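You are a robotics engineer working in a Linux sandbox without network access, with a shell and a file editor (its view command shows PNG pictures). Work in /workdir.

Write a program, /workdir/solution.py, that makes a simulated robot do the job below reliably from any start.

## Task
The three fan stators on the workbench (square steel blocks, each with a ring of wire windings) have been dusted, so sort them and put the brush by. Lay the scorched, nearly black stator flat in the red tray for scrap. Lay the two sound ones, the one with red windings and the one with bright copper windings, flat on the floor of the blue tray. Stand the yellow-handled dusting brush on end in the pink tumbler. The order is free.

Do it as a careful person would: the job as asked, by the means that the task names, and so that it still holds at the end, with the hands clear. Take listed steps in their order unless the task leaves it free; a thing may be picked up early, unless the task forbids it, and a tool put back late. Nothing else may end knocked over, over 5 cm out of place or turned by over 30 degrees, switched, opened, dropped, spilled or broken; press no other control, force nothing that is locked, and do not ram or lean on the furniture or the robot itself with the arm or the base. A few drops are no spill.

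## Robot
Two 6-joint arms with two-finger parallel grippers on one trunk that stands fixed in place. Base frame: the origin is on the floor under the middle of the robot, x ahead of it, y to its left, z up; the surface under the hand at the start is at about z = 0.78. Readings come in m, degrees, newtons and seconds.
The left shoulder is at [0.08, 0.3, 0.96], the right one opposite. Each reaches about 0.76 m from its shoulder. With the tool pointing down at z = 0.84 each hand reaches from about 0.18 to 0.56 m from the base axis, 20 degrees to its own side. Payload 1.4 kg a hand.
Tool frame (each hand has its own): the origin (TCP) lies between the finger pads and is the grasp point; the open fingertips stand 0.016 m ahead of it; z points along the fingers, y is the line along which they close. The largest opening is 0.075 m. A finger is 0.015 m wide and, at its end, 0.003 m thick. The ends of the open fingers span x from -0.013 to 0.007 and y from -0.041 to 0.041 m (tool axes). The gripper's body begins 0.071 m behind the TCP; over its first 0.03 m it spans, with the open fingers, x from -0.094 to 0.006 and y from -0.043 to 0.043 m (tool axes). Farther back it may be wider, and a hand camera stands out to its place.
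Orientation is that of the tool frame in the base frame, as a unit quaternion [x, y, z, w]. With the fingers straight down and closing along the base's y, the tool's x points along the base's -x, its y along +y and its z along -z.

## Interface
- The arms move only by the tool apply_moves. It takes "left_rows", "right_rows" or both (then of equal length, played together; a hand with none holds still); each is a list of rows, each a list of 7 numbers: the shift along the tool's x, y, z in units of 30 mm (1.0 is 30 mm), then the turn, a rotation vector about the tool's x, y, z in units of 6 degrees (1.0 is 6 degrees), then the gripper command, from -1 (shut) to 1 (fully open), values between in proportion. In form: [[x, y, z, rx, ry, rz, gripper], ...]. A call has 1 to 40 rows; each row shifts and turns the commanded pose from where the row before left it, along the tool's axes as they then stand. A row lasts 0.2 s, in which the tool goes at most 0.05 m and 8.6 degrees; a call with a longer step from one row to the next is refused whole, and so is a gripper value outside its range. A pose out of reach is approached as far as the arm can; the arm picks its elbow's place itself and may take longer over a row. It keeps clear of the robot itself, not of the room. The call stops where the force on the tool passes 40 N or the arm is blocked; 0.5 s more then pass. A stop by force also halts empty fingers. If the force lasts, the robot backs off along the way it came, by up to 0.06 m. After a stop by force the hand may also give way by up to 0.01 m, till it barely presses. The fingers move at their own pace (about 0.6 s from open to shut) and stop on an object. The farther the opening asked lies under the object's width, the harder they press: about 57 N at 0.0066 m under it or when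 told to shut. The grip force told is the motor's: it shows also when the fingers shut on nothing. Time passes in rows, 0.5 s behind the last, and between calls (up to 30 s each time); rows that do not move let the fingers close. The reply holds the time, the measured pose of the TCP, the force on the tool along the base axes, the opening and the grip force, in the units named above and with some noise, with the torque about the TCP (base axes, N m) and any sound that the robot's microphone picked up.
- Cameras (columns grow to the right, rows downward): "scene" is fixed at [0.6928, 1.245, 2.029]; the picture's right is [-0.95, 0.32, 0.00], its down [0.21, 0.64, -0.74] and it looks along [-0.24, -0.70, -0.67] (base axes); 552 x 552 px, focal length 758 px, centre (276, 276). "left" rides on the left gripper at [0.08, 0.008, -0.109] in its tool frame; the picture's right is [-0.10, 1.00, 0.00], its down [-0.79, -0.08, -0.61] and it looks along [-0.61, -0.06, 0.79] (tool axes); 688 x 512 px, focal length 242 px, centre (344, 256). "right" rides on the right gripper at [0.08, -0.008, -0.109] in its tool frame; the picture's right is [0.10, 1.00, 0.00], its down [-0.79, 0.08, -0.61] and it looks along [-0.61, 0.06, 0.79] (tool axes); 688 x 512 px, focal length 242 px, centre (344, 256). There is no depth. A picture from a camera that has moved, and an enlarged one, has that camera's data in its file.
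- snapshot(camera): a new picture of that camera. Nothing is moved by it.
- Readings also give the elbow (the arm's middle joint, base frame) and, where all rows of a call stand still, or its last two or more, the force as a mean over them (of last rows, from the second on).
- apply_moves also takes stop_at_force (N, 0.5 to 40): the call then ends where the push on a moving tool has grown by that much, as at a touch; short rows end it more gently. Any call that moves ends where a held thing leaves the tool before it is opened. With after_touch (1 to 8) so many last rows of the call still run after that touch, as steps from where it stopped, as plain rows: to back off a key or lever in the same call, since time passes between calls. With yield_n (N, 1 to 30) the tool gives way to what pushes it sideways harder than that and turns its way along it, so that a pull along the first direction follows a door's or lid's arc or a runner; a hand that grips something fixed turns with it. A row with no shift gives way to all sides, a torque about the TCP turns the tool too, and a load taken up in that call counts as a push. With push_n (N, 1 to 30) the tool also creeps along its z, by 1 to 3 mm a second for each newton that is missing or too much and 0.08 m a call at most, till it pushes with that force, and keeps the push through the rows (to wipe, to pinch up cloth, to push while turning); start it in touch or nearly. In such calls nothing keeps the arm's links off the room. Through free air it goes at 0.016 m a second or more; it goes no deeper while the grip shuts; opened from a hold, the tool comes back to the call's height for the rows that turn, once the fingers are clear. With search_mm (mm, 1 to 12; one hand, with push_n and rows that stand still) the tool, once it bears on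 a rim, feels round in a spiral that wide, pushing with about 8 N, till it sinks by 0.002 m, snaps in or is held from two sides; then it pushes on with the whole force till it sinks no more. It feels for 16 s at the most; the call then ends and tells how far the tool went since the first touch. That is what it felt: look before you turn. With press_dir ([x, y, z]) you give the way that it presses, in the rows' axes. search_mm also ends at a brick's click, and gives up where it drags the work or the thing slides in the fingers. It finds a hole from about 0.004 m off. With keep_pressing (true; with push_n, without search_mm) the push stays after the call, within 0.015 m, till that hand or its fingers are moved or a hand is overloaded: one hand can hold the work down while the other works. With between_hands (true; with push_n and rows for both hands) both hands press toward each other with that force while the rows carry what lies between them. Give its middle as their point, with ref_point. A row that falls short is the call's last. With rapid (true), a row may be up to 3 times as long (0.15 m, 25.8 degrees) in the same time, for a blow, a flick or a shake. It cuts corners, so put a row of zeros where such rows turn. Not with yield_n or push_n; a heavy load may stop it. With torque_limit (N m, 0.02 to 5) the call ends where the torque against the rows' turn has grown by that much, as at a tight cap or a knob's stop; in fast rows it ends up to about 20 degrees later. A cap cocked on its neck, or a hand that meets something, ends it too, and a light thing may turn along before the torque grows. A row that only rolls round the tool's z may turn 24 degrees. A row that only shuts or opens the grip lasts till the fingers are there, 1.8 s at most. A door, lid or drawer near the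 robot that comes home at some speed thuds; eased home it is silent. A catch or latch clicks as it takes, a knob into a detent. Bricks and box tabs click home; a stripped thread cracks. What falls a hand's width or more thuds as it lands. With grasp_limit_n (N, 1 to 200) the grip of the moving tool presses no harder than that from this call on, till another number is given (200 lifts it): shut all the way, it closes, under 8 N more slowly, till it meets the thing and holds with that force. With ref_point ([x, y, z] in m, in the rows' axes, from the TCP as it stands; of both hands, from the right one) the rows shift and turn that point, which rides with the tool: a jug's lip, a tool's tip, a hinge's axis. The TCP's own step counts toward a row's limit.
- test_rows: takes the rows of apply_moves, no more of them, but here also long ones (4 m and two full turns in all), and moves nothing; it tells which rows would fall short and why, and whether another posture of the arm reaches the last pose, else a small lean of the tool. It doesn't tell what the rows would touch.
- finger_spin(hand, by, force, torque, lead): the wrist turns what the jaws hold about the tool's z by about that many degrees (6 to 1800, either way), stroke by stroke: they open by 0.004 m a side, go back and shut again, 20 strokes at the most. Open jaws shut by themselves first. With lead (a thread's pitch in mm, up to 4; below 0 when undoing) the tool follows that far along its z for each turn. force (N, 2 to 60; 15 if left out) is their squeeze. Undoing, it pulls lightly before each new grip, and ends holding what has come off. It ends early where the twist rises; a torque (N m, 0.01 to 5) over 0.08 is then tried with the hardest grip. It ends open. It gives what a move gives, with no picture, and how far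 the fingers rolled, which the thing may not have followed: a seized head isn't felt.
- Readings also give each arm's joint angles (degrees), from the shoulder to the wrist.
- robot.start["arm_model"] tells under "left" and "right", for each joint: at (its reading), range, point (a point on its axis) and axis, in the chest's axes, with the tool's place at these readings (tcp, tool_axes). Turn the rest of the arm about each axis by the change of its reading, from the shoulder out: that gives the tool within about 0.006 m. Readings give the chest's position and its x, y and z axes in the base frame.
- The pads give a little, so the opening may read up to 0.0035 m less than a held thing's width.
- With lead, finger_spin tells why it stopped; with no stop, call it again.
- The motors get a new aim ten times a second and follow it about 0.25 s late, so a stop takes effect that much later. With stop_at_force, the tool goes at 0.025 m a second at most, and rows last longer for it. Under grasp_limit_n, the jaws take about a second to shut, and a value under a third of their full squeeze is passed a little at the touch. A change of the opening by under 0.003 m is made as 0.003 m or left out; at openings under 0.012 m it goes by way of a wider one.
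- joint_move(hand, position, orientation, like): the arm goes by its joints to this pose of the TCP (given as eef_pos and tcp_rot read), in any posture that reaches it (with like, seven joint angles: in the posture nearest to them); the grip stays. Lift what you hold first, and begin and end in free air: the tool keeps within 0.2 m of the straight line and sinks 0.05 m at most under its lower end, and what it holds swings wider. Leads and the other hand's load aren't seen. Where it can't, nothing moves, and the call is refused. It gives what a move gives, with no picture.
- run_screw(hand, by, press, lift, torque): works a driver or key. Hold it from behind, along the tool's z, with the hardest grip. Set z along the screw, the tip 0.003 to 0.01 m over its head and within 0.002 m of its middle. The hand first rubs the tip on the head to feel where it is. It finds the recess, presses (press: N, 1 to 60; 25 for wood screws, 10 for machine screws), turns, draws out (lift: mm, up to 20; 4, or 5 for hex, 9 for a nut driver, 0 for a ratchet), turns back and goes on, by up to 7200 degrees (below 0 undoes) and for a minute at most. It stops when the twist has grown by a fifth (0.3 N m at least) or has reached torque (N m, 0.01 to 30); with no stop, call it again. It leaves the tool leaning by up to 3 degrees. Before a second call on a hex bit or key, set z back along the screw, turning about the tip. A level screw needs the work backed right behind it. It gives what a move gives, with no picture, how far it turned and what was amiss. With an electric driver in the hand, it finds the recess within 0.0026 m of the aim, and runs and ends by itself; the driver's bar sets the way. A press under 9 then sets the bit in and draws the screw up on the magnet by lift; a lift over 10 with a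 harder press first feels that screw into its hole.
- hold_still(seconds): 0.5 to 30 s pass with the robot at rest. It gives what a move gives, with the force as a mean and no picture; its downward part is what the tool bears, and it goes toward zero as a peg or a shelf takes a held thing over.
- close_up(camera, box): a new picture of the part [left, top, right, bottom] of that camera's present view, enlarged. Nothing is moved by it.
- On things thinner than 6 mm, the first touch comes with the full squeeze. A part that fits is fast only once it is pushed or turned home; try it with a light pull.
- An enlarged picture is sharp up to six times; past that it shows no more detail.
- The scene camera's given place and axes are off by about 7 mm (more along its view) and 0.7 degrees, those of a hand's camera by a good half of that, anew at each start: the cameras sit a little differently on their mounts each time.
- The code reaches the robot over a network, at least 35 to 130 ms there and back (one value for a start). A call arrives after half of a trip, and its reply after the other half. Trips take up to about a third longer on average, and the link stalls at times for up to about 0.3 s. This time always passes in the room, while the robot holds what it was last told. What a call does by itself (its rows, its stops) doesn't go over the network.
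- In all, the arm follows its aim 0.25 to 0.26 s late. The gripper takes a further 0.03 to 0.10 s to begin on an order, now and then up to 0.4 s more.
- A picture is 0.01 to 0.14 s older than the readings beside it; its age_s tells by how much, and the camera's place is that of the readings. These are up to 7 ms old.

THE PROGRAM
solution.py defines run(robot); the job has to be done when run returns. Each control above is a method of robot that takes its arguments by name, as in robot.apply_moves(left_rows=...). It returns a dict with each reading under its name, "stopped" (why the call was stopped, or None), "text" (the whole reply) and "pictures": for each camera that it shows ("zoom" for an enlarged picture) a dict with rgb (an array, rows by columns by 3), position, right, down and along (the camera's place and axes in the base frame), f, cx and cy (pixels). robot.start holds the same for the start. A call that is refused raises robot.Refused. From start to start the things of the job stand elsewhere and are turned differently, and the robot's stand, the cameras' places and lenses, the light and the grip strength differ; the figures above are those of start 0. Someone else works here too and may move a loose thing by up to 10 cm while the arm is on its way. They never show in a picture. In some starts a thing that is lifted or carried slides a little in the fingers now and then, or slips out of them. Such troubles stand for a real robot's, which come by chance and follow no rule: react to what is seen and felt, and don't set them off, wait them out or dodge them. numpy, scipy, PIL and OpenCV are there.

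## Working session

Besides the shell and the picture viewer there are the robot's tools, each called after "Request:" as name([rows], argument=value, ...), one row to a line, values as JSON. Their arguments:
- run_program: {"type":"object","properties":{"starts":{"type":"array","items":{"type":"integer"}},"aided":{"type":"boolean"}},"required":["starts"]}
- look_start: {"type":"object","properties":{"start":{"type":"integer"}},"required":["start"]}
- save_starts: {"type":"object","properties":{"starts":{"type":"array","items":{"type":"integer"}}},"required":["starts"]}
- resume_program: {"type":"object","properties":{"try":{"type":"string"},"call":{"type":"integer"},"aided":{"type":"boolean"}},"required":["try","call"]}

Start 0 reads:
time_s: 0.0
left_eef_pos: [0.3979, 0.3006, 0.8852]
left_tcp_rot: [0.001, 1.0, -0.004, 0.003]
left_force: [0.1, 0.1, -0.4]
left_torque: [0.04, 0.0, 0.0]
left_finger_gap: 0.0751
left_finger_force: 0.0
left_joint angles: [-0.3, 26.7, 0.0, 93.2, 59.9, 89.5, -0.3]
left_elbow: [0.1988, 0.301, 1.1959]
right_eef_pos: [0.3971, -0.2998, 0.8843]
right_tcp_rot: [-0.004, 1.0, -0.003, 0.001]
right_force: [0.1, 1.4, -1.1]
right_torque: [-0.02, -0.04, 0.02]
right_finger_gap: 0.0751
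right_finger_force: 0.1
right_joint angles: [0.3, 26.7, 0.0, 93.4, 59.8, 90.4, -0.2]
right_elbow: [0.1991, -0.2992, 1.196]
chest position: [0.0, -0.0001, 0.9598]
chest axes: [[1.0, 0.0, 0.0], [0.0, 1.0, 0.0], [0.0, 0.0, 1.0]]
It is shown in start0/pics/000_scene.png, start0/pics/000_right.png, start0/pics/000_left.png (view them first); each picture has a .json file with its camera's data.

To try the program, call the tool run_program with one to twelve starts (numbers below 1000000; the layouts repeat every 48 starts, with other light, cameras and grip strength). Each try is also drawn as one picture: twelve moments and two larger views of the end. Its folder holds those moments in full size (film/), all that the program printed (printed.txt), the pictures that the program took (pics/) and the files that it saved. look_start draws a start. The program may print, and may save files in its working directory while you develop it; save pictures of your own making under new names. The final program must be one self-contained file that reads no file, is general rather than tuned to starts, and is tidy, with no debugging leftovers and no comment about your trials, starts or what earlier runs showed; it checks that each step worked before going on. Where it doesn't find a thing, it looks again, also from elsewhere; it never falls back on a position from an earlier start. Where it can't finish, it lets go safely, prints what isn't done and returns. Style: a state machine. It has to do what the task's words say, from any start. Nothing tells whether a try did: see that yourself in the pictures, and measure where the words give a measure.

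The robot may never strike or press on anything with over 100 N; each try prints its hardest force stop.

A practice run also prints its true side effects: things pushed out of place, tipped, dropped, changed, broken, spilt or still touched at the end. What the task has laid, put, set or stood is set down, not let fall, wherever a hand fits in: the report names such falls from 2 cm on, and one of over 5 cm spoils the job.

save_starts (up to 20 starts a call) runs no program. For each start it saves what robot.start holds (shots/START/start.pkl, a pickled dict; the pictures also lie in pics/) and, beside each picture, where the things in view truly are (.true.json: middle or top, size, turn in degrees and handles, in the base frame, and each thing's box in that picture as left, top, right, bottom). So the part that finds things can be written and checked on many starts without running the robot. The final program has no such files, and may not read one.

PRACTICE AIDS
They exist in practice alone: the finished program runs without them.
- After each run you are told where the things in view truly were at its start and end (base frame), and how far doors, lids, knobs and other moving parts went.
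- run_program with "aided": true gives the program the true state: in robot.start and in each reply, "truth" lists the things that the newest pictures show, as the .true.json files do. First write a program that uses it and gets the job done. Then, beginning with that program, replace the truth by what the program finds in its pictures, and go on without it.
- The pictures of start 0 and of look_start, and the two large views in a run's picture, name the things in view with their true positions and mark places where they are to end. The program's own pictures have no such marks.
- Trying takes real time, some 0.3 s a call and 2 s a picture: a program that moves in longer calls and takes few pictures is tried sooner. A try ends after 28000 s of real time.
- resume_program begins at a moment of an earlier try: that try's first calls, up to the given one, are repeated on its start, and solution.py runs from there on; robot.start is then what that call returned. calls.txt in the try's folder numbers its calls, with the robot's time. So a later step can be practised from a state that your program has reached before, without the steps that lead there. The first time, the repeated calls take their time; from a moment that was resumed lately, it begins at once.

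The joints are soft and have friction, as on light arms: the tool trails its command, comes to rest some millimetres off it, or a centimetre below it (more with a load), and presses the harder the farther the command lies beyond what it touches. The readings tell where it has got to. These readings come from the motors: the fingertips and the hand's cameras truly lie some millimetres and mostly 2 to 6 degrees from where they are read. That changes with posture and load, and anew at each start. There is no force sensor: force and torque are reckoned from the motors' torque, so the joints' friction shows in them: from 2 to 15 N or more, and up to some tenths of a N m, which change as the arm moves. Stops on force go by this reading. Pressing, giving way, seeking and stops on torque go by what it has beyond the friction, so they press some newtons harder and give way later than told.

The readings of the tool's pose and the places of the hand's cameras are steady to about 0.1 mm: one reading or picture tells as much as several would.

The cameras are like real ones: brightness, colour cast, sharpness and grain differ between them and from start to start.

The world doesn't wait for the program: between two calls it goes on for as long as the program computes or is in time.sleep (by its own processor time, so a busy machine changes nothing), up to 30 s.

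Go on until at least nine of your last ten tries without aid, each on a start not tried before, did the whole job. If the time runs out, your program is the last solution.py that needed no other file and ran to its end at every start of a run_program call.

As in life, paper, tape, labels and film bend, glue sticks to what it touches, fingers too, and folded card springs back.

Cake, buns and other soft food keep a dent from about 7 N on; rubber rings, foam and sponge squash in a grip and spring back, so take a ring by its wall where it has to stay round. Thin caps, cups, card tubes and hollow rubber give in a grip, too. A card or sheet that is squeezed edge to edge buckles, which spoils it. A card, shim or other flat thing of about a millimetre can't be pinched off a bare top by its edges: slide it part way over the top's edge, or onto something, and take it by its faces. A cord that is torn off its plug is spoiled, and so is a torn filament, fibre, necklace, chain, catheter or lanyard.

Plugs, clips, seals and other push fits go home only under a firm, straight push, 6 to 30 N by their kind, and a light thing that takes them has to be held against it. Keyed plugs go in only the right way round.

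```bash
cd /workdir; ls -laR . | head -50; for f in start0/pics/*.json; do echo $f; cat $f; echo; done; nproc; python3 -c "import cv2, scipy, numpy; print(cv2.__version__, scipy.__version__, numpy.__version__)"
```

```text
.:
total 16
drwxr-xr-x  4 agent agent 4096 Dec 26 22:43 .
drwxr-xr-x 22 root  root  4096 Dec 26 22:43 ..
drwxr-xr-x  2 agent agent 4096 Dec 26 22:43 pics
drwxr-xr-x  3 agent agent 4096 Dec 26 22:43 start0

./pics:
total 8
drwxr-xr-x 2 agent agent 4096 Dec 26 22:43 .
drwxr-xr-x 4 agent agent 4096 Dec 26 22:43 ..

./start0:
total 12
drwxr-xr-x 3 agent agent 4096 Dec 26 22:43 .
drwxr-xr-x 4 agent agent 4096 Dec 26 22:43 ..
drwxr-xr-x 2 agent agent 4096 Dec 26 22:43 pics

./start0/pics:
total 1420
drwxr-xr-x 2 agent agent   4096 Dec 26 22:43 .
drwxr-xr-x 3 agent agent   4096 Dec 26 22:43 ..
-rw-r--r-- 1 agent agent    199 Jan  1  1970 000_left.json
-rw-r--r-- 1 agent agent 439531 Jan  1  1970 000_left.png
-rw-r--r-- 1 agent agent    197 Jan  1  1970 000_right.json
-rw-r--r-- 1 agent agent 518162 Jan  1  1970 000_right.png
-rw-r--r-- 1 agent agent    195 Jan  1  1970 000_scene.json
-rw-r--r-- 1 agent agent 469217 Jan  1  1970 000_scene.png
start0/pics/000_left.json
{"position": [0.3161, 0.3097, 0.9953], "right": [0.0978, 0.9952, -0.0089], "down": [0.7832, -0.0715, 0.6176], "along": [0.614, -0.0673, -0.7865], "f": 242.5, "cx": 344.0, "cy": 256.0, "age_s": 0.116}
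start0/pics/000_right.json
{"position": [0.3177, -0.3072, 0.994], "right": [-0.107, 0.9942, -0.0081], "down": [0.7844, 0.0894, 0.6139], "along": [0.611, 0.0592, -0.7894], "f": 242.5, "cx": 344.0, "cy": 256.0, "age_s": 0.121}
start0/pics/000_scene.json
{"position": [0.6928, 1.245, 2.029], "right": [-0.9479, 0.3185, 0.0], "down": [0.2139, 0.6366, -0.7409], "along": [-0.236, -0.7024, -0.6716], "f": 758.3, "cx": 276.0, "cy": 276.0, "age_s": 0.125}
2
4.12.0 1.16.1 2.3.5
```

View /workdir/start0/pics/000_scene.png

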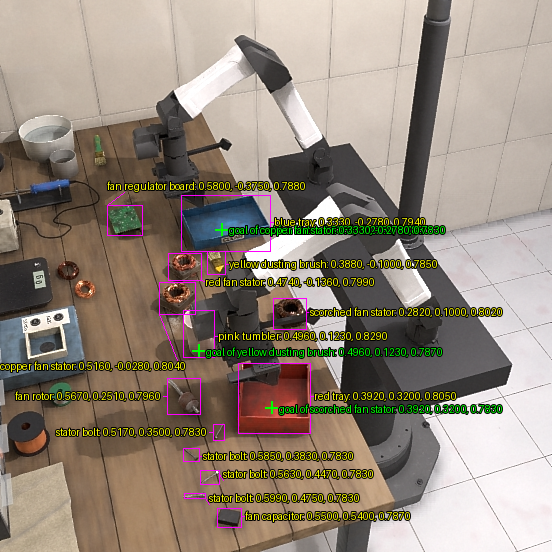

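View /workdir/start0/pics/000_right.png

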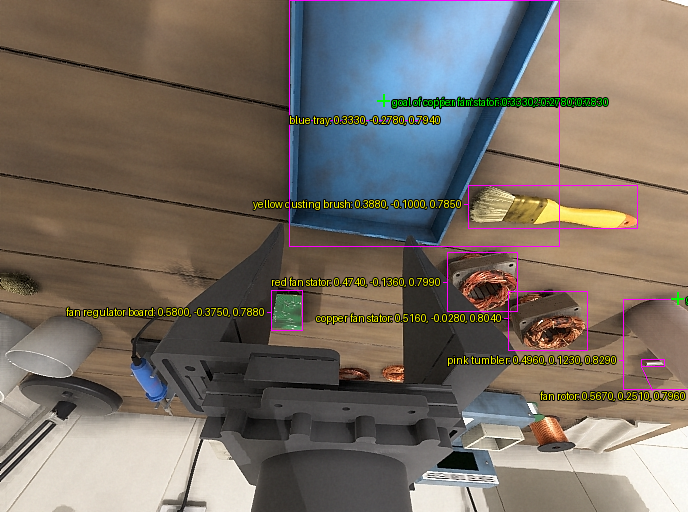

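View /workdir/start0/pics/000_left.png

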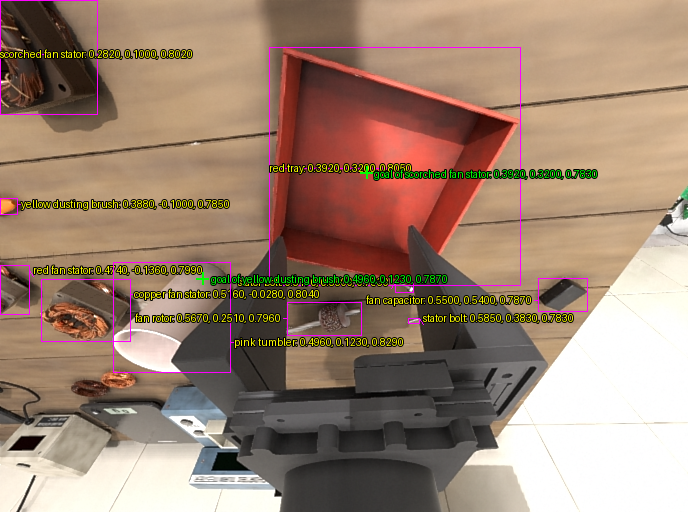

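Request:
save_starts(starts=[0,1,2,3,4,5,6,7,8,9,10,11,12,13,14,15,16,17,18,19])

```text
shots/0: start.pkl, pics/000_scene.true.json, pics/000_right.true.json, pics/000_left.true.json
shots/1: start.pkl, pics/000_scene.true.json, pics/000_right.true.json, pics/000_left.true.json
shots/2: start.pkl, pics/000_scene.true.json, pics/000_right.true.json, pics/000_left.true.json
shots/3: start.pkl, pics/000_scene.true.json, pics/000_right.true.json, pics/000_left.true.json
shots/4: start.pkl, pics/000_scene.true.json, pics/000_right.true.json, pics/000_left.true.json
shots/5: start.pkl, pics/000_scene.true.json, pics/000_right.true.json, pics/000_left.true.json
shots/6: start.pkl, pics/000_scene.true.json, pics/000_right.true.json, pics/000_left.true.json
shots/7: start.pkl, pics/000_scene.true.json, pics/000_right.true.json, pics/000_left.true.json
shots/8: start.pkl, pics/000_scene.true.json, pics/000_right.true.json, pics/000_left.true.json
shots/9: start.pkl, pics/000_scene.true.json, pics/000_right.true.json, pics/000_left.true.json
shots/10: start.pkl, pics/000_scene.true.json, pics/000_right.true.json, pics/000_left.true.json
shots/11: start.pkl, pics/000_scene.true.json, pics/000_right.true.json, pics/000_left.true.json
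shots/12: start.pkl, pics/000_scene.true.json, pics/000_right.true.json, pics/000_left.true.json
shots/13: start.pkl, pics/000_scene.true.json, pics/000_right.true.json, pics/000_left.true.json
shots/14: start.pkl, pics/000_scene.true.json, pics/000_right.true.json, pics/000_left.true.json
shots/15: start.pkl, pics/000_scene.true.json, pics/000_right.true.json, pics/000_left.true.json
shots/16: start.pkl, pics/000_scene.true.json, pics/000_right.true.json, pics/000_left.true.json
shots/17: start.pkl, pics/000_scene.true.json, pics/000_right.true.json, pics/000_left.true.json
shots/18: start.pkl, pics/000_scene.true.json, pics/000_right.true.json, pics/000_left.true.json
shots/19: start.pkl, pics/000_scene.true.json, pics/000_right.true.json, pics/000_left.true.json
```

```bash
cd /workdir; ls shots/0 shots/0/pics; cat shots/0/pics/000_scene.true.json; echo; python3 -c "
import pickle
d=pickle.load(open('shots/0/start.pkl','rb'))
for k,v in d.items():
    if k=='pictures':
        for c,p in v.items(): print(c,{a:(b.shape if a=='rgb' else b) for a,b in p.items()})
    else: print(k,':',v)
"
```

```text
shots/0:
pics
start.pkl

shots/0/pics:
000_left.json
000_left.png
000_left.true.json
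000_right.json
000_right.png
000_right.true.json
000_scene.json
000_scene.png
000_scene.true.json
{"time_s": 0.0, "things": [{"name": "scorched fan stator", "centre": [0.282, 0.1, 0.802], "size": [0.062, 0.062, 0.044], "yaw": 95.0, "tilt": 0, "foot_top_z": [0.78, 0.824], "box": [273, 298, 306, 329]}, {"name": "red tray", "top": [0.392, 0.32, 0.783], "size": [0.132, 0.132], "yaw": -19.0}, {"name": "red fan stator", "centre": [0.474, -0.136, 0.799], "size": [0.06, 0.06, 0.038], "yaw": 117.0, "tilt": 0, "foot_top_z": [0.78, 0.818], "box": [168, 253, 201, 280]}, {"name": "blue tray", "top": [0.333, -0.278, 0.783], "size": [0.192, 0.132], "yaw": -178.0}, {"name": "copper fan stator", "centre": [0.516, -0.028, 0.804], "size": [0.062, 0.062, 0.047], "yaw": -141.0, "tilt": 0, "foot_top_z": [0.78, 0.827], "box": [159, 282, 195, 314]}, {"name": "yellow dusting brush", "centre": [0.388, -0.1, 0.785], "size": [0.161, 0.031, 0.01], "yaw": -86.0, "tilt": 0, "foot_top_z": [0.78, 0.79], "box": [207, 251, 225, 274]}, {"name": "pink tumbler", "centre": [0.496, 0.123, 0.829], "size": [0.066, 0.064, 0.098], "yaw": -73.0, "tilt": 0, "foot_top_z": [0.78, 0.878], "box": [183, 310, 214, 357]}, {"name": "red tray", "centre": [0.392, 0.32, 0.805], "size": [0.14, 0.14, 0.05], "yaw": -19.0, "tilt": 0, "foot_top_z": [0.78, 0.83], "box": [238, 363, 310, 433]}, {"name": "blue tray", "centre": [0.333, -0.278, 0.794], "size": [0.2, 0.14, 0.028], "yaw": -178.0, "tilt": 0, "foot_top_z": [0.78, 0.808], "box": [181, 195, 270, 251]}, {"name": "stator bolt", "centre": [0.517, 0.35, 0.783], "size": [0.039, 0.008, 0.007], "yaw": -130.0, "tilt": 3, "foot_top_z": [0.778, 0.787], "box": [213, 424, 224, 440]}, {"name": "fan rotor", "centre": [0.567, 0.251, 0.796], "size": [0.11, 0.031, 0.031], "yaw": -70.0, "tilt":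 0, "foot_top_z": [0.78, 0.811], "box": [167, 378, 200, 414]}, {"name": "fan regulator board", "centre": [0.58, -0.375, 0.788], "size": [0.1, 0.07, 0.016], "yaw": -86.0, "tilt": 0, "foot_top_z": [0.78, 0.796], "box": [107, 205, 142, 235]}, {"name": "stator bolt", "centre": [0.585, 0.383, 0.783], "size": [0.039, 0.008, 0.007], "yaw": -60.0, "tilt": 3, "foot_top_z": [0.778, 0.787], "box": [183, 448, 199, 461]}, {"name": "stator bolt", "centre": [0.563, 0.447, 0.783], "size": [0.039, 0.008, 0.007], "yaw": 20.0, "tilt": 3, "foot_top_z": [0.778, 0.787], "box": [200, 470, 219, 484]}, {"name": "stator bolt", "centre": [0.599, 0.475, 0.783], "size": [0.039, 0.008, 0.007], "yaw": -15.0, "tilt": 3, "foot_top_z": [0.778, 0.787], "box": [184, 493, 205, 498]}, {"name": "fan capacitor", "centre": [0.55, 0.54, 0.787], "size": [0.037, 0.024, 0.014], "yaw": -30.0, "tilt": 0, "foot_top_z": [0.78, 0.794], "box": [217, 508, 241, 527]}]}
stopped : None
text : time_s: 0.0
left_eef_pos: [0.3979, 0.3006, 0.8852]
left_tcp_rot: [0.001, 1.0, -0.004, 0.003]
left_force: [0.1, 0.1, -0.4]
left_torque: [0.04, 0.0, 0.0]
left_finger_gap: 0.0751
left_finger_force: 0.0
left_joint angles: [-0.3, 26.7, 0.0, 93.2, 59.9, 89.5, -0.3]
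left_elbow: [0.1988, 0.301, 1.1959]
right_eef_pos: [0.3971, -0.2998, 0.8843]
right_tcp_rot: [-0.004, 1.0, -0.003, 0.001]
right_force: [0.1, 1.4, -1.1]
right_torque: [-0.02, -0.04, 0.02]
right_finger_gap: 0.0751
right_finger_force: 0.1
right_joint angles: [0.3, 26.7, 0.0, 93.4, 59.8, 90.4, -0.2]
right_elbow: [0.1991, -0.2992, 1.196]
chest position: [0.0, -0.0001, 0.9598]
chest axes: [[1.0, 0.0, 0.0], [0.0, 1.0, 0.0], [0.0, 0.0, 1.0]]
time_s : 0.0
left_eef_pos : [0.3979, 0.3006, 0.8852]
left_tcp_rot : [0.001, 1.0, -0.004, 0.003]
left_force : [0.1, 0.1, -0.4]
left_torque : [0.04, 0.0, 0.0]
left_finger_gap : 0.0751
left_finger_force : 0.0
left_joint angles : [-0.3, 26.7, 0.0, 93.2, 59.9, 89.5, -0.3]
left_elbow : [0.1988, 0.301, 1.1959]
right_eef_pos : [0.3971, -0.2998, 0.8843]
right_tcp_rot : [-0.004, 1.0, -0.003, 0.001]
right_force : [0.1, 1.4, -1.1]
right_torque : [-0.02, -0.04, 0.02]
right_finger_gap : 0.0751
right_finger_force : 0.1
right_joint angles : [0.3, 26.7, 0.0, 93.4, 59.8, 90.4, -0.2]
right_elbow : [0.1991, -0.2992, 1.196]
chest position : [0.0, -0.0001, 0.9598]
chest axes : [[1.0, 0.0, 0.0], [0.0, 1.0, 0.0], [0.0, 0.0, 1.0]]
scene {'position': array([0.6928, 1.245 , 2.029 ]), 'right': array([-0.9479,  0.3185,  0.    ]), 'down': array([ 0.2139,  0.6366, -0.7409]), 'along': array([-0.236 , -0.7024, -0.6716]), 'f': 758.3, 'cx': 276.0, 'cy': 276.0, 'age_s': 0.125, 'rgb': (552, 552, 3)}
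right {'position': array([ 0.3177, -0.3072,  0.994 ]), 'right': array([-0.107 ,  0.9942, -0.0081]), 'down': array([0.7844, 0.0894, 0.6139]), 'along': array([ 0.611 ,  0.0592, -0.7894]), 'f': 242.5, 'cx': 344.0, 'cy': 256.0, 'age_s': 0.121, 'rgb': (512, 688, 3)}
left {'position': array([0.3161, 0.3097, 0.9953]), 'right': array([ 0.0978,  0.9952, -0.0089]), 'down': array([ 0.7832, -0.0715,  0.6176]), 'along': array([ 0.614 , -0.0673, -0.7865]), 'f': 242.5, 'cx': 344.0, 'cy': 256.0, 'age_s': 0.116, 'rgb': (512, 688, 3)}
arm_model : {'left': {'at': [-0.29, 26.68, 0.0, 93.19, 59.87, 89.52, -0.35], 'range': [[-148.0, 173.0], [-88.0, 118.0], [0.0, 0.0], [2.0, 175.0], [-88.0, 88.0], [2.0, 178.0], [-118.0, 118.0]], 'point': [[0.06, 0.3, -0.0409], [0.08, 0.3001, 0.0], [0.08, 0.3001, 0.0], [0.1985, 0.3007, 0.2359], [0.4409, 0.3019, 0.1659], [0.4807, 0.3021, 0.092], [0.4413, 0.3016, 0.0566]], 'axis': [[0.0, 0.0, -1.0], [-0.0051, 1.0, 0.0], [0.0, 0.0, 0.0], [-0.0051, 1.0, 0.0], [-0.0051, 1.0, 0.0], [1.0, 0.0051, 0.0044], [-0.0044, 0.0083, 1.0]], 'slides': [False, False, False, False, False, False, False], 'tcp': [0.3979, 0.3006, -0.0746], 'tool_axes': [[-1.0, 0.001, -0.0044], [0.001, 1.0, -0.0083], [0.0044, -0.0083, -1.0]]}, 'right': {'at': [0.28, 26.74, 0.0, 93.39, 59.77, 90.39, -0.21], 'range': [[-148.0, 173.0], [-88.0, 118.0], [0.0, 0.0], [2.0, 175.0], [-88.0, 88.0], [2.0, 178.0], [-118.0, 118.0]], 'point': [[0.06, -0.3, -0.0409], [0.08, -0.2999, 0.0], [0.08, -0.2999, 0.0], [0.1988, -0.2993, 0.2358], [0.4408, -0.2981, 0.1647], [0.4804, -0.298, 0.0907], [0.441, -0.2984, 0.0554]], 'axis': [[0.0, 0.0, 1.0], [-0.0049, 1.0, 0.0], [0.0, 0.0, 0.0], [-0.0049, 1.0, 0.0], [-0.0049, 1.0, 0.0], [-1.0, -0.0049, -0.0017], [0.0017, -0.0069, -1.0]], 'slides': [False, False, False, False, False, False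, False], 'tcp': [0.3972, -0.2997, -0.0757], 'tool_axes': [[-1.0, -0.0085, -0.0017], [-0.0085, 0.9999, -0.0069], [0.0017, -0.0069, -1.0]]}}
```

Request:
save_starts(starts=[20,21,22,23,24,25,26,27,28,29,30,31,32,33,34,35,36,37,38,39])

```text
shots/20: start.pkl, pics/000_scene.true.json, pics/000_right.true.json, pics/000_left.true.json
shots/21: start.pkl, pics/000_scene.true.json, pics/000_right.true.json, pics/000_left.true.json
shots/22: start.pkl, pics/000_scene.true.json, pics/000_right.true.json, pics/000_left.true.json
shots/23: start.pkl, pics/000_scene.true.json, pics/000_right.true.json, pics/000_left.true.json
shots/24: start.pkl, pics/000_scene.true.json, pics/000_right.true.json, pics/000_left.true.json
shots/25: start.pkl, pics/000_scene.true.json, pics/000_right.true.json, pics/000_left.true.json
shots/26: start.pkl, pics/000_scene.true.json, pics/000_right.true.json, pics/000_left.true.json
shots/27: start.pkl, pics/000_scene.true.json, pics/000_right.true.json, pics/000_left.true.json
shots/28: start.pkl, pics/000_scene.true.json, pics/000_right.true.json, pics/000_left.true.json
shots/29: start.pkl, pics/000_scene.true.json, pics/000_right.true.json, pics/000_left.true.json
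shots/30: start.pkl, pics/000_scene.true.json, pics/000_right.true.json, pics/000_left.true.json
shots/31: start.pkl, pics/000_scene.true.json, pics/000_right.true.json, pics/000_left.true.json
shots/32: start.pkl, pics/000_scene.true.json, pics/000_right.true.json, pics/000_left.true.json
shots/33: start.pkl, pics/000_scene.true.json, pics/000_right.true.json, pics/000_left.true.json
shots/34: start.pkl, pics/000_scene.true.json, pics/000_right.true.json, pics/000_left.true.json
shots/35: start.pkl, pics/000_scene.true.json, pics/000_right.true.json, pics/000_left.true.json
shots/36: start.pkl, pics/000_scene.true.json, pics/000_right.true.json, pics/000_left.true.json
shots/37: start.pkl, pics/000_scene.true.json, pics/000_right.true.json, pics/000_left.true.json
shots/38: start.pkl, pics/000_scene.true.json, pics/000_right.true.json, pics/000_left.true.json
shots/39: start.pkl, pics/000_scene.true.json, pics/000_right.true.json, pics/000_left.true.json
```

Request:
save_starts(starts=[40,41,42,43,44,45,46,47])

```text
shots/40: start.pkl, pics/000_scene.true.json, pics/000_right.true.json, pics/000_left.true.json
shots/41: start.pkl, pics/000_scene.true.json, pics/000_right.true.json, pics/000_left.true.json
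shots/42: start.pkl, pics/000_scene.true.json, pics/000_right.true.json, pics/000_left.true.json
shots/43: start.pkl, pics/000_scene.true.json, pics/000_right.true.json, pics/000_left.true.json
shots/44: start.pkl, pics/000_scene.true.json, pics/000_right.true.json, pics/000_left.true.json
shots/45: start.pkl, pics/000_scene.true.json, pics/000_right.true.json, pics/000_left.true.json
shots/46: start.pkl, pics/000_scene.true.json, pics/000_right.true.json, pics/000_left.true.json
shots/47: start.pkl, pics/000_scene.true.json, pics/000_right.true.json, pics/000_left.true.json
```

```bash
cd /workdir; mkdir -p dev view; cat > dev/common.py <<'E'
import pickle, json, numpy as np, cv2
def load(s):
    d=pickle.load(open(f'/workdir/shots/{s}/start.pkl','rb'))
    return d
def truth(s):
    out={}
    lst=[]
    for c in ('scene','left','right'):
        t=json.load(open(f'/workdir/shots/{s}/pics/000_{c}.true.json'))
        for th in t['things']:
            key=(th['name'],tuple(th.get('centre',th.get('top'))))
            if key not in out:
                out[key]=th; th['cam']=c
    return list(out.values())
E
cat > dev/tab.py <<'E'
from common import *
for s in range(48):
    d=load(s);T=truth(s)
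    print('---',s,d['left_eef_pos'],d['right_eef_pos'],d['chest position'],d['pictures']['scene']['position'],d['pictures']['scene']['f'],d['pictures']['left']['f'])
    for th in T:
        if 'centre' in th and any(k in th['name'] for k in ('fan stator','tray','brush','tumbler')):
            print('   ',th['name'].ljust(22),th['centre'],th['size'],th['yaw'],th['foot_top_z'],th['cam'])
E
cd dev; python3 tab.py | head -130
```

```text
--- 0 [0.3979, 0.3006, 0.8852] [0.3971, -0.2998, 0.8843] [0.0, -0.0001, 0.9598] [0.6928 1.245  2.029 ] 758.3 242.5
    scorched fan stator    [0.282, 0.1, 0.802] [0.062, 0.062, 0.044] 95.0 [0.78, 0.824] scene
    red fan stator         [0.474, -0.136, 0.799] [0.06, 0.06, 0.038] 117.0 [0.78, 0.818] scene
    copper fan stator      [0.516, -0.028, 0.804] [0.062, 0.062, 0.047] -141.0 [0.78, 0.827] scene
    yellow dusting brush   [0.388, -0.1, 0.785] [0.161, 0.031, 0.01] -86.0 [0.78, 0.79] scene
    pink tumbler           [0.496, 0.123, 0.829] [0.066, 0.064, 0.098] -73.0 [0.78, 0.878] scene
    red tray               [0.392, 0.32, 0.805] [0.14, 0.14, 0.05] -19.0 [0.78, 0.83] scene
    blue tray              [0.333, -0.278, 0.794] [0.2, 0.14, 0.028] -178.0 [0.78, 0.808] scene
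--- 1 [0.3976, 0.2994, 0.8857] [0.3994, -0.2997, 0.8846] [0.0001, -0.0001, 0.96] [ 0.8449 -0.3088  1.6252] 607.2 242.5
    scorched fan stator    [0.337, 0.067, 0.802] [0.062, 0.062, 0.044] -135.0 [0.78, 0.824] scene
    red fan stator         [0.541, -0.166, 0.799] [0.06, 0.06, 0.038] -50.0 [0.78, 0.818] scene
    copper fan stator      [0.572, 0.017, 0.804] [0.062, 0.062, 0.047] 103.0 [0.78, 0.827] scene
    yellow dusting brush   [0.328, -0.06, 0.785] [0.161, 0.031, 0.01] 0.0 [0.78, 0.79] scene
    pink tumbler           [0.553, 0.134, 0.829] [0.066, 0.064, 0.098] 103.0 [0.78, 0.878] scene
    red tray               [0.388, 0.266, 0.805] [0.14, 0.14, 0.05] -66.0 [0.78, 0.83] scene
    blue tray              [0.348, -0.242, 0.794] [0.2, 0.14, 0.028] 100.0 [0.78, 0.808] scene
--- 2 [0.3969, 0.3007, 0.885] [0.3975, -0.2999, 0.8849] [0.0001, -0.0, 0.9601] [ 0.8143 -0.4809  1.6565] 586.1 242.5
    scorched fan stator    [0.348, -0.047, 0.802] [0.062, 0.062, 0.044] -64.0 [0.78, 0.824] scene
    red fan stator         [0.627, -0.253, 0.799] [0.06, 0.06, 0.038] 136.0 [0.78, 0.818] scene
    copper fan stator      [0.614, -0.136, 0.804] [0.062, 0.062, 0.047] 113.0 [0.78, 0.827] scene
    yellow dusting brush   [0.386, -0.167, 0.785] [0.161, 0.031, 0.01] 10.0 [0.78, 0.79] scene
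    pink tumbler           [0.491, -0.035, 0.829] [0.066, 0.064, 0.098] -114.0 [0.78, 0.878] scene
    red tray               [0.387, 0.26, 0.805] [0.14, 0.14, 0.05] 34.0 [0.78, 0.83] scene
    blue tray              [0.385, -0.352, 0.794] [0.2, 0.14, 0.028] 170.0 [0.78, 0.808] scene
--- 3 [0.3974, 0.3009, 0.8852] [0.3982, -0.3027, 0.8844] [0.0001, -0.0, 0.9601] [0.9578 0.4803 1.5398] 541.8 242.5
    scorched fan stator    [0.417, 0.078, 0.802] [0.062, 0.062, 0.044] 105.0 [0.78, 0.824] scene
    red fan stator         [0.604, -0.202, 0.799] [0.06, 0.06, 0.038] 144.0 [0.78, 0.818] scene
    copper fan stator      [0.571, -0.098, 0.804] [0.062, 0.062, 0.047] -13.0 [0.78, 0.827] scene
    yellow dusting brush   [0.495, 0.032, 0.785] [0.161, 0.031, 0.01] -84.0 [0.78, 0.79] scene
    pink tumbler           [0.603, 0.046, 0.829] [0.066, 0.064, 0.098] 11.0 [0.78, 0.878] scene
    blue tray              [0.417, -0.231, 0.794] [0.2, 0.14, 0.028] -84.0 [0.78, 0.808] scene
    red tray               [0.484, 0.355, 0.805] [0.14, 0.14, 0.05] -98.0 [0.78, 0.83] scene
--- 4 [0.3978, 0.3013, 0.8847] [0.3987, -0.2999, 0.8847] [0.0001, -0.0, 0.9602] [ 0.7598 -0.5016  1.7428] 536.1 242.5
    scorched fan stator    [0.414, 0.036, 0.802] [0.062, 0.062, 0.044] -1.0 [0.78, 0.824] scene
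    red fan stator         [0.572, -0.128, 0.799] [0.06, 0.06, 0.038] -97.0 [0.78, 0.818] scene
    copper fan stator      [0.55, -0.001, 0.804] [0.062, 0.062, 0.047] 92.0 [0.78, 0.827] scene
    yellow dusting brush   [0.412, -0.11, 0.785] [0.161, 0.031, 0.01] 73.0 [0.78, 0.79] scene
    pink tumbler           [0.623, 0.089, 0.829] [0.066, 0.064, 0.098] 71.0 [0.78, 0.878] scene
    red tray               [0.428, 0.27, 0.805] [0.14, 0.14, 0.05] 84.0 [0.78, 0.83] scene
    blue tray              [0.413, -0.413, 0.794] [0.2, 0.14, 0.028] 90.0 [0.78, 0.808] scene
--- 5 [0.398, 0.3018, 0.8845] [0.3989, -0.3026, 0.8845] [-0.0001, 0.0001, 0.96] [0.968  0.7802 1.8015] 758.3 242.5
    scorched fan stator    [0.42, 0.135, 0.802] [0.062, 0.062, 0.044] -135.0 [0.78, 0.824] scene
    red fan stator         [0.528, -0.094, 0.799] [0.06, 0.06, 0.038] -56.0 [0.78, 0.818] scene
    copper fan stator      [0.627, -0.07, 0.804] [0.062, 0.062, 0.047] 34.0 [0.78, 0.827] scene
    yellow dusting brush   [0.402, -0.043, 0.785] [0.161, 0.031, 0.01] 43.0 [0.78, 0.79] scene
    pink tumbler           [0.632, 0.109, 0.829] [0.066, 0.064, 0.098] -18.0 [0.78, 0.878] scene
    red tray               [0.416, 0.296, 0.805] [0.14, 0.14, 0.05] -134.0 [0.78, 0.83] scene
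    blue tray              [0.425, -0.325, 0.794] [0.2, 0.14, 0.028] -178.0 [0.78, 0.808] scene
--- 6 [0.3977, 0.3005, 0.8851] [0.3974, -0.2998, 0.8845] [-0.0003, 0.0001, 0.9602] [0.8498 0.4809 1.4898] 623.8 242.5
    scorched fan stator    [0.347, 0.056, 0.802] [0.062, 0.062, 0.044] 91.0 [0.78, 0.824] scene
    red fan stator         [0.578, -0.245, 0.799] [0.06, 0.06, 0.038] -44.0 [0.78, 0.818] scene
    copper fan stator      [0.592, -0.075, 0.804] [0.062, 0.062, 0.047] 35.0 [0.78, 0.827] scene
    yellow dusting brush   [0.378, -0.11, 0.785] [0.161, 0.031, 0.01] 0.0 [0.78, 0.79] scene
    pink tumbler           [0.452, 0.026, 0.829] [0.066, 0.064, 0.098] 125.0 [0.78, 0.878] scene
    blue tray              [0.395, -0.262, 0.794] [0.2, 0.14, 0.028] 59.0 [0.78, 0.808] scene
    red tray               [0.489, 0.176, 0.805] [0.14, 0.14, 0.05] -4.0 [0.78, 0.83] scene
--- 7 [0.3978, 0.2999, 0.8854] [0.3975, -0.3029, 0.8848] [0.0001, 0.0001, 0.9599] [0.8256 0.267  1.6376] 658.9 242.5
    scorched fan stator    [0.282, 0.05, 0.802] [0.062, 0.062, 0.044] 61.0 [0.78, 0.824] scene
    red fan stator         [0.557, -0.204, 0.799] [0.06, 0.06, 0.038] 15.0 [0.78, 0.818] scene
    copper fan stator      [0.534, -0.093, 0.804] [0.062, 0.062, 0.047] -111.0 [0.78, 0.827] scene
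    yellow dusting brush   [0.344, -0.025, 0.785] [0.161, 0.031, 0.01] 178.0 [0.78, 0.79] scene
    pink tumbler           [0.527, 0.038, 0.829] [0.066, 0.064, 0.098] 18.0 [0.78, 0.878] scene
    red tray               [0.335, 0.235, 0.805] [0.14, 0.14, 0.05] -46.0 [0.78, 0.83] scene
    blue tray              [0.357, -0.198, 0.794] [0.2, 0.14, 0.028] 17.0 [0.78, 0.808] scene
--- 8 [0.3969, 0.2998, 0.8849] [0.3977, -0.3025, 0.8843] [-0.0002, -0.0, 0.9601] [0.7454 0.6554 1.5034] 605.9 242.5
    scorched fan stator    [0.402, 0.041, 0.802] [0.062, 0.062, 0.044] -156.0 [0.78, 0.824] scene
    red fan stator         [0.554, -0.134, 0.799] [0.06, 0.06, 0.038] 106.0 [0.78, 0.818] scene
    copper fan stator      [0.675, -0.042, 0.804] [0.062, 0.062, 0.047] 110.0 [0.78, 0.827] scene
    yellow dusting brush   [0.42, -0.068, 0.785] [0.161, 0.031, 0.01] -9.0 [0.78, 0.79] scene
    pink tumbler           [0.503, 0.068, 0.829] [0.066, 0.064, 0.098] -107.0 [0.78, 0.878] scene
    blue tray              [0.46, -0.322, 0.794] [0.2, 0.14, 0.028] 20.0 [0.78, 0.808] scene
    red tray               [0.486, 0.277, 0.805] [0.14, 0.14, 0.05] 108.0 [0.78, 0.83] scene
--- 9 [0.3978, 0.3016, 0.8849] [0.3971, -0.3033, 0.8844] [-0.0001, -0.0001, 0.96] [0.9235 0.4385 1.591 ] 546.8 242.5
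    scorched fan stator    [0.394, 0.042, 0.802] [0.062, 0.062, 0.044] 46.0 [0.78, 0.824] scene
    red fan stator         [0.56, -0.118, 0.799] [0.06, 0.06, 0.038] -171.0 [0.78, 0.818] scene
    copper fan stator      [0.532, -0.029, 0.804] [0.062, 0.062, 0.047] -111.0 [0.78, 0.827] scene
    yellow dusting brush   [0.311, -0.057, 0.785] [0.161, 0.031, 0.01] -5.0 [0.78, 0.79] scene
    pink tumbler           [0.571, 0.101, 0.829] [0.066, 0.064, 0.098] 48.0 [0.78, 0.878] scene
    red tray               [0.344, 0.361, 0.805] [0.14, 0.14, 0.05] 102.0 [0.78, 0.83] scene
    blue tray              [0.329, -0.341, 0.794] [0.2, 0.14, 0.028] 92.0 [0.78, 0.808] scene
--- 10 [0.2485, 0.313, 0.8788] [0.2406, -0.3137, 0.8733] [-0.0003, 0.0043, 0.96] [0.7362 0.0998 1.7579] 554.1 242.5
    scorched fan stator    [0.228, -0.199, 0.802] [0.062, 0.062, 0.044] 53.0 [0.78, 0.824] scene
    red fan stator         [0.243, -0.425, 0.799] [0.06, 0.06, 0.038] -28.0 [0.78, 0.818] scene
    copper fan stator      [0.385, -0.425, 0.804] [0.062, 0.062, 0.047] 93.0 [0.78, 0.827] scene
    yellow dusting brush   [0.201, -0.283, 0.785] [0.161, 0.031, 0.01] -41.0 [0.78, 0.79] scene
    pink tumbler           [0.353, -0.268, 0.829] [0.066, 0.064, 0.098] -166.0 [0.78, 0.878] scene
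    red tray               [0.43, -0.136, 0.805] [0.14, 0.14, 0.05] -140.0 [0.78, 0.83] scene
    blue tray              [0.002, -0.497, 0.794] [0.2, 0.14, 0.028] 30.0 [0.78, 0.808] scene
--- 11 [0.3972, 0.3, 0.8854] [0.3988, -0.303, 0.8844] [0.0, 0.0, 0.9599] [0.9387 0.4496 1.555 ] 508.0 242.5
    scorched fan stator    [0.373, -0.011, 0.802] [0.062, 0.062, 0.044] 19.0 [0.78, 0.824] scene
    red fan stator         [0.57, -0.194, 0.799] [0.06, 0.06, 0.038] 36.0 [0.78, 0.818] scene
    copper fan stator      [0.613, -0.054, 0.804] [0.062, 0.062, 0.047] 14.0 [0.78, 0.827] scene
    yellow dusting brush   [0.412, -0.116, 0.785] [0.161, 0.031, 0.01] 156.0 [0.78, 0.79] scene
    pink tumbler           [0.564, 0.079, 0.829] [0.066, 0.064, 0.098] -99.0 [0.78, 0.878] scene
    red tray               [0.407, 0.286, 0.805] [0.14, 0.14, 0.05] -177.0 [0.78, 0.83] scene
    blue tray              [0.459, -0.38, 0.794] [0.2, 0.14, 0.028] 102.0 [0.78, 0.808] scene
--- 12 [0.3976, 0.2999, 0.8851] [0.3994, -0.2999, 0.8848] [0.0, 0.0001, 0.9598] [0.8785 0.5066 1.6082] 582.1 242.5
    scorched fan stator    [0.433, 0.069, 0.802] [0.062, 0.062, 0.044] -110.0 [0.78, 0.824] scene
    red fan stator         [0.59, -0.19, 0.799] [0.06, 0.06, 0.038] 95.0 [0.78, 0.818] scene
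    copper fan stator      [0.601, -0.066, 0.804] [0.062, 0.062, 0.047] 145.0 [0.78, 0.827] scene
    yellow dusting brush   [0.434, -0.083, 0.785] [0.161, 0.031, 0.01] 129.0 [0.78, 0.79] scene
    pink tumbler           [0.607, 0.094, 0.829] [0.066, 0.064, 0.098] -115.0 [0.78, 0.878] scene
    blue tray              [0.415, -0.307, 0.794] [0.2, 0.14, 0.028] -77.0 [0.78, 0.808] scene
    red tray               [0.465, 0.332, 0.805] [0.14, 0.14, 0.05] -37.0 [0.78, 0.83] scene
--- 13 [0.3966, 0.2975, 0.8859] [0.3975, -0.3007, 0.8847] [-0.0002, -0.0, 0.96] [ 0.7645 -0.5035  1.6919] 523.2 242.5
    scorched fan stator    [0.451, 0.087, 0.802] [0.062, 0.062, 0.044] 53.0 [0.78, 0.824] scene
    red fan stator         [0.536, -0.124, 0.799] [0.06, 0.06, 0.038] 88.0 [0.78, 0.818] scene
    copper fan stator      [0.537, -0.021, 0.804] [0.062, 0.062, 0.047] -8.0 [0.78, 0.827] scene
    yellow dusting brush   [0.316, -0.049, 0.785] [0.161, 0.031, 0.01] 86.0 [0.78, 0.79] scene
    pink tumbler           [0.595, 0.097, 0.829] [0.066, 0.064, 0.098] -133.0 [0.78, 0.878] scene
    red tray               [0.348, 0.262, 0.805] [0.14, 0.14, 0.05] 160.0 [0.78, 0.83] scene
    blue tray              [0.392, -0.37, 0.794] [0.2, 0.14, 0.028] -15.0 [0.78, 0.808] scene
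--- 14 [0.3932, 0.3003, 0.8902] [0.3965, -0.3025, 0.8844] [0.0, 0.0001, 0.96] [0.8476 0.5047 1.5712] 648.5 242.5
    scorched fan stator    [0.369, 0.125, 0.802] [0.062, 0.062, 0.044] -14.0 [0.78, 0.824] scene
    red fan stator         [0.596, -0.122, 0.799] [0.06, 0.06, 0.038] -105.0 [0.78, 0.818] scene
    copper fan stator      [0.438, -0.028, 0.804] [0.062, 0.062, 0.047] -107.0 [0.78, 0.827] scene
    yellow dusting brush   [0.395, 0.049, 0.785] [0.161, 0.031, 0.01] -6.0 [0.78, 0.79] scene
    pink tumbler           [0.621, 0.128, 0.829] [0.066, 0.064, 0.098] -63.0 [0.78, 0.878] scene
    red tray               [0.387, 0.303, 0.805] [0.14, 0.14, 0.05] 131.0 [0.78, 0.83] scene
    blue tray              [0.381, -0.216, 0.794] [0.2, 0.14, 0.028] -95.0 [0.78, 0.808] scene
--- 15 [0.3968, 0.3012, 0.8854] [0.3977, -0.2996, 0.8845] [0.0001, -0.0002, 0.9601] [0.875  0.643  1.4502] 502.3 242.5
    scorched fan stator    [0.532, 0.043, 0.802] [0.062, 0.062, 0.044] -101.0 [0.78, 0.824] scene
    red fan stator         [0.677, -0.236, 0.799] [0.06, 0.06, 0.038] 53.0 [0.78, 0.818] scene
    copper fan stator      [0.571, -0.043, 0.804] [0.062, 0.062, 0.047] -80.0 [0.78, 0.827] scene
    yellow dusting brush   [0.428, -0.11, 0.785] [0.161, 0.031, 0.01] 0.0 [0.78, 0.79] scene
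    pink tumbler           [0.672, -0.026, 0.829] [0.066, 0.064, 0.098] -45.0 [0.78, 0.878] scene
    red tray               [0.426, 0.297, 0.805] [0.14, 0.14, 0.05] 62.0 [0.78, 0.83] scene
    blue tray              [0.45, -0.267, 0.794] [0.2, 0.14, 0.028] -87.0 [0.78, 0.808] scene
--- 16 [0.3979, 0.3004, 0.8858] [0.3961, -0.3024, 0.8845] [0.0, -0.0001, 0.9599] [0.7473 0.3741 1.7349] 662.2 242.5
    scorched fan stator    [0.312, 0.146, 0.802] [0.062, 0.062, 0.044] -172.0 [0.78, 0.824] sceneTraceback (most recent call last):
  File "/workdir/dev/tab.py", line 7, in <module>
    print('   ',th['name'].ljust(22),th['centre'],th['size'],th['yaw'],th['foot_top_z'],th['cam'])
    ~~~~~^^^^^^^^^^^^^^^^^^^^^^^^^^^^^^^^^^^^^^^^^^^^^^^^^^^^^^^^^^^^^^^^^^^^^^^^^^^^^^^^^^^^^^^^^
BrokenPipeError: [Errno 32] Broken pipe
```

```bash
cd /workdir/dev; cat > mont.py <<'E'
from common import *
import sys
for k in range(4):
    ims=[load(s)['pictures']['scene']['rgb'] for s in range(k*12,k*12+12)]
    print([i.shape for i in ims])
    ims=[cv2.resize(i,(552,552)) for i in ims]
    M=np.vstack([np.hstack(ims[r*4:r*4+4]) for r in range(3)])
    cv2.imwrite(f'../view/m{k}.png',M[...,::-1])
E
python3 mont.py
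```

```text
[(552, 552, 3), (552, 552, 3), (552, 552, 3), (552, 552, 3), (552, 552, 3), (552, 552, 3), (552, 552, 3), (552, 552, 3), (552, 552, 3), (552, 552, 3), (552, 552, 3), (552, 552, 3)]
[(552, 552, 3), (552, 552, 3), (552, 552, 3), (552, 552, 3), (552, 552, 3), (552, 552, 3), (552, 552, 3), (552, 552, 3), (552, 552, 3), (552, 552, 3), (552, 552, 3), (552, 552, 3)]
[(552, 552, 3), (552, 552, 3), (552, 552, 3), (552, 552, 3), (552, 552, 3), (552, 552, 3), (552, 552, 3), (552, 552, 3), (552, 552, 3), (552, 552, 3), (552, 552, 3), (552, 552, 3)]
[(552, 552, 3), (552, 552, 3), (552, 552, 3), (552, 552, 3), (552, 552, 3), (552, 552, 3), (552, 552, 3), (552, 552, 3), (552, 552, 3), (552, 552, 3), (552, 552, 3), (552, 552, 3)]
```

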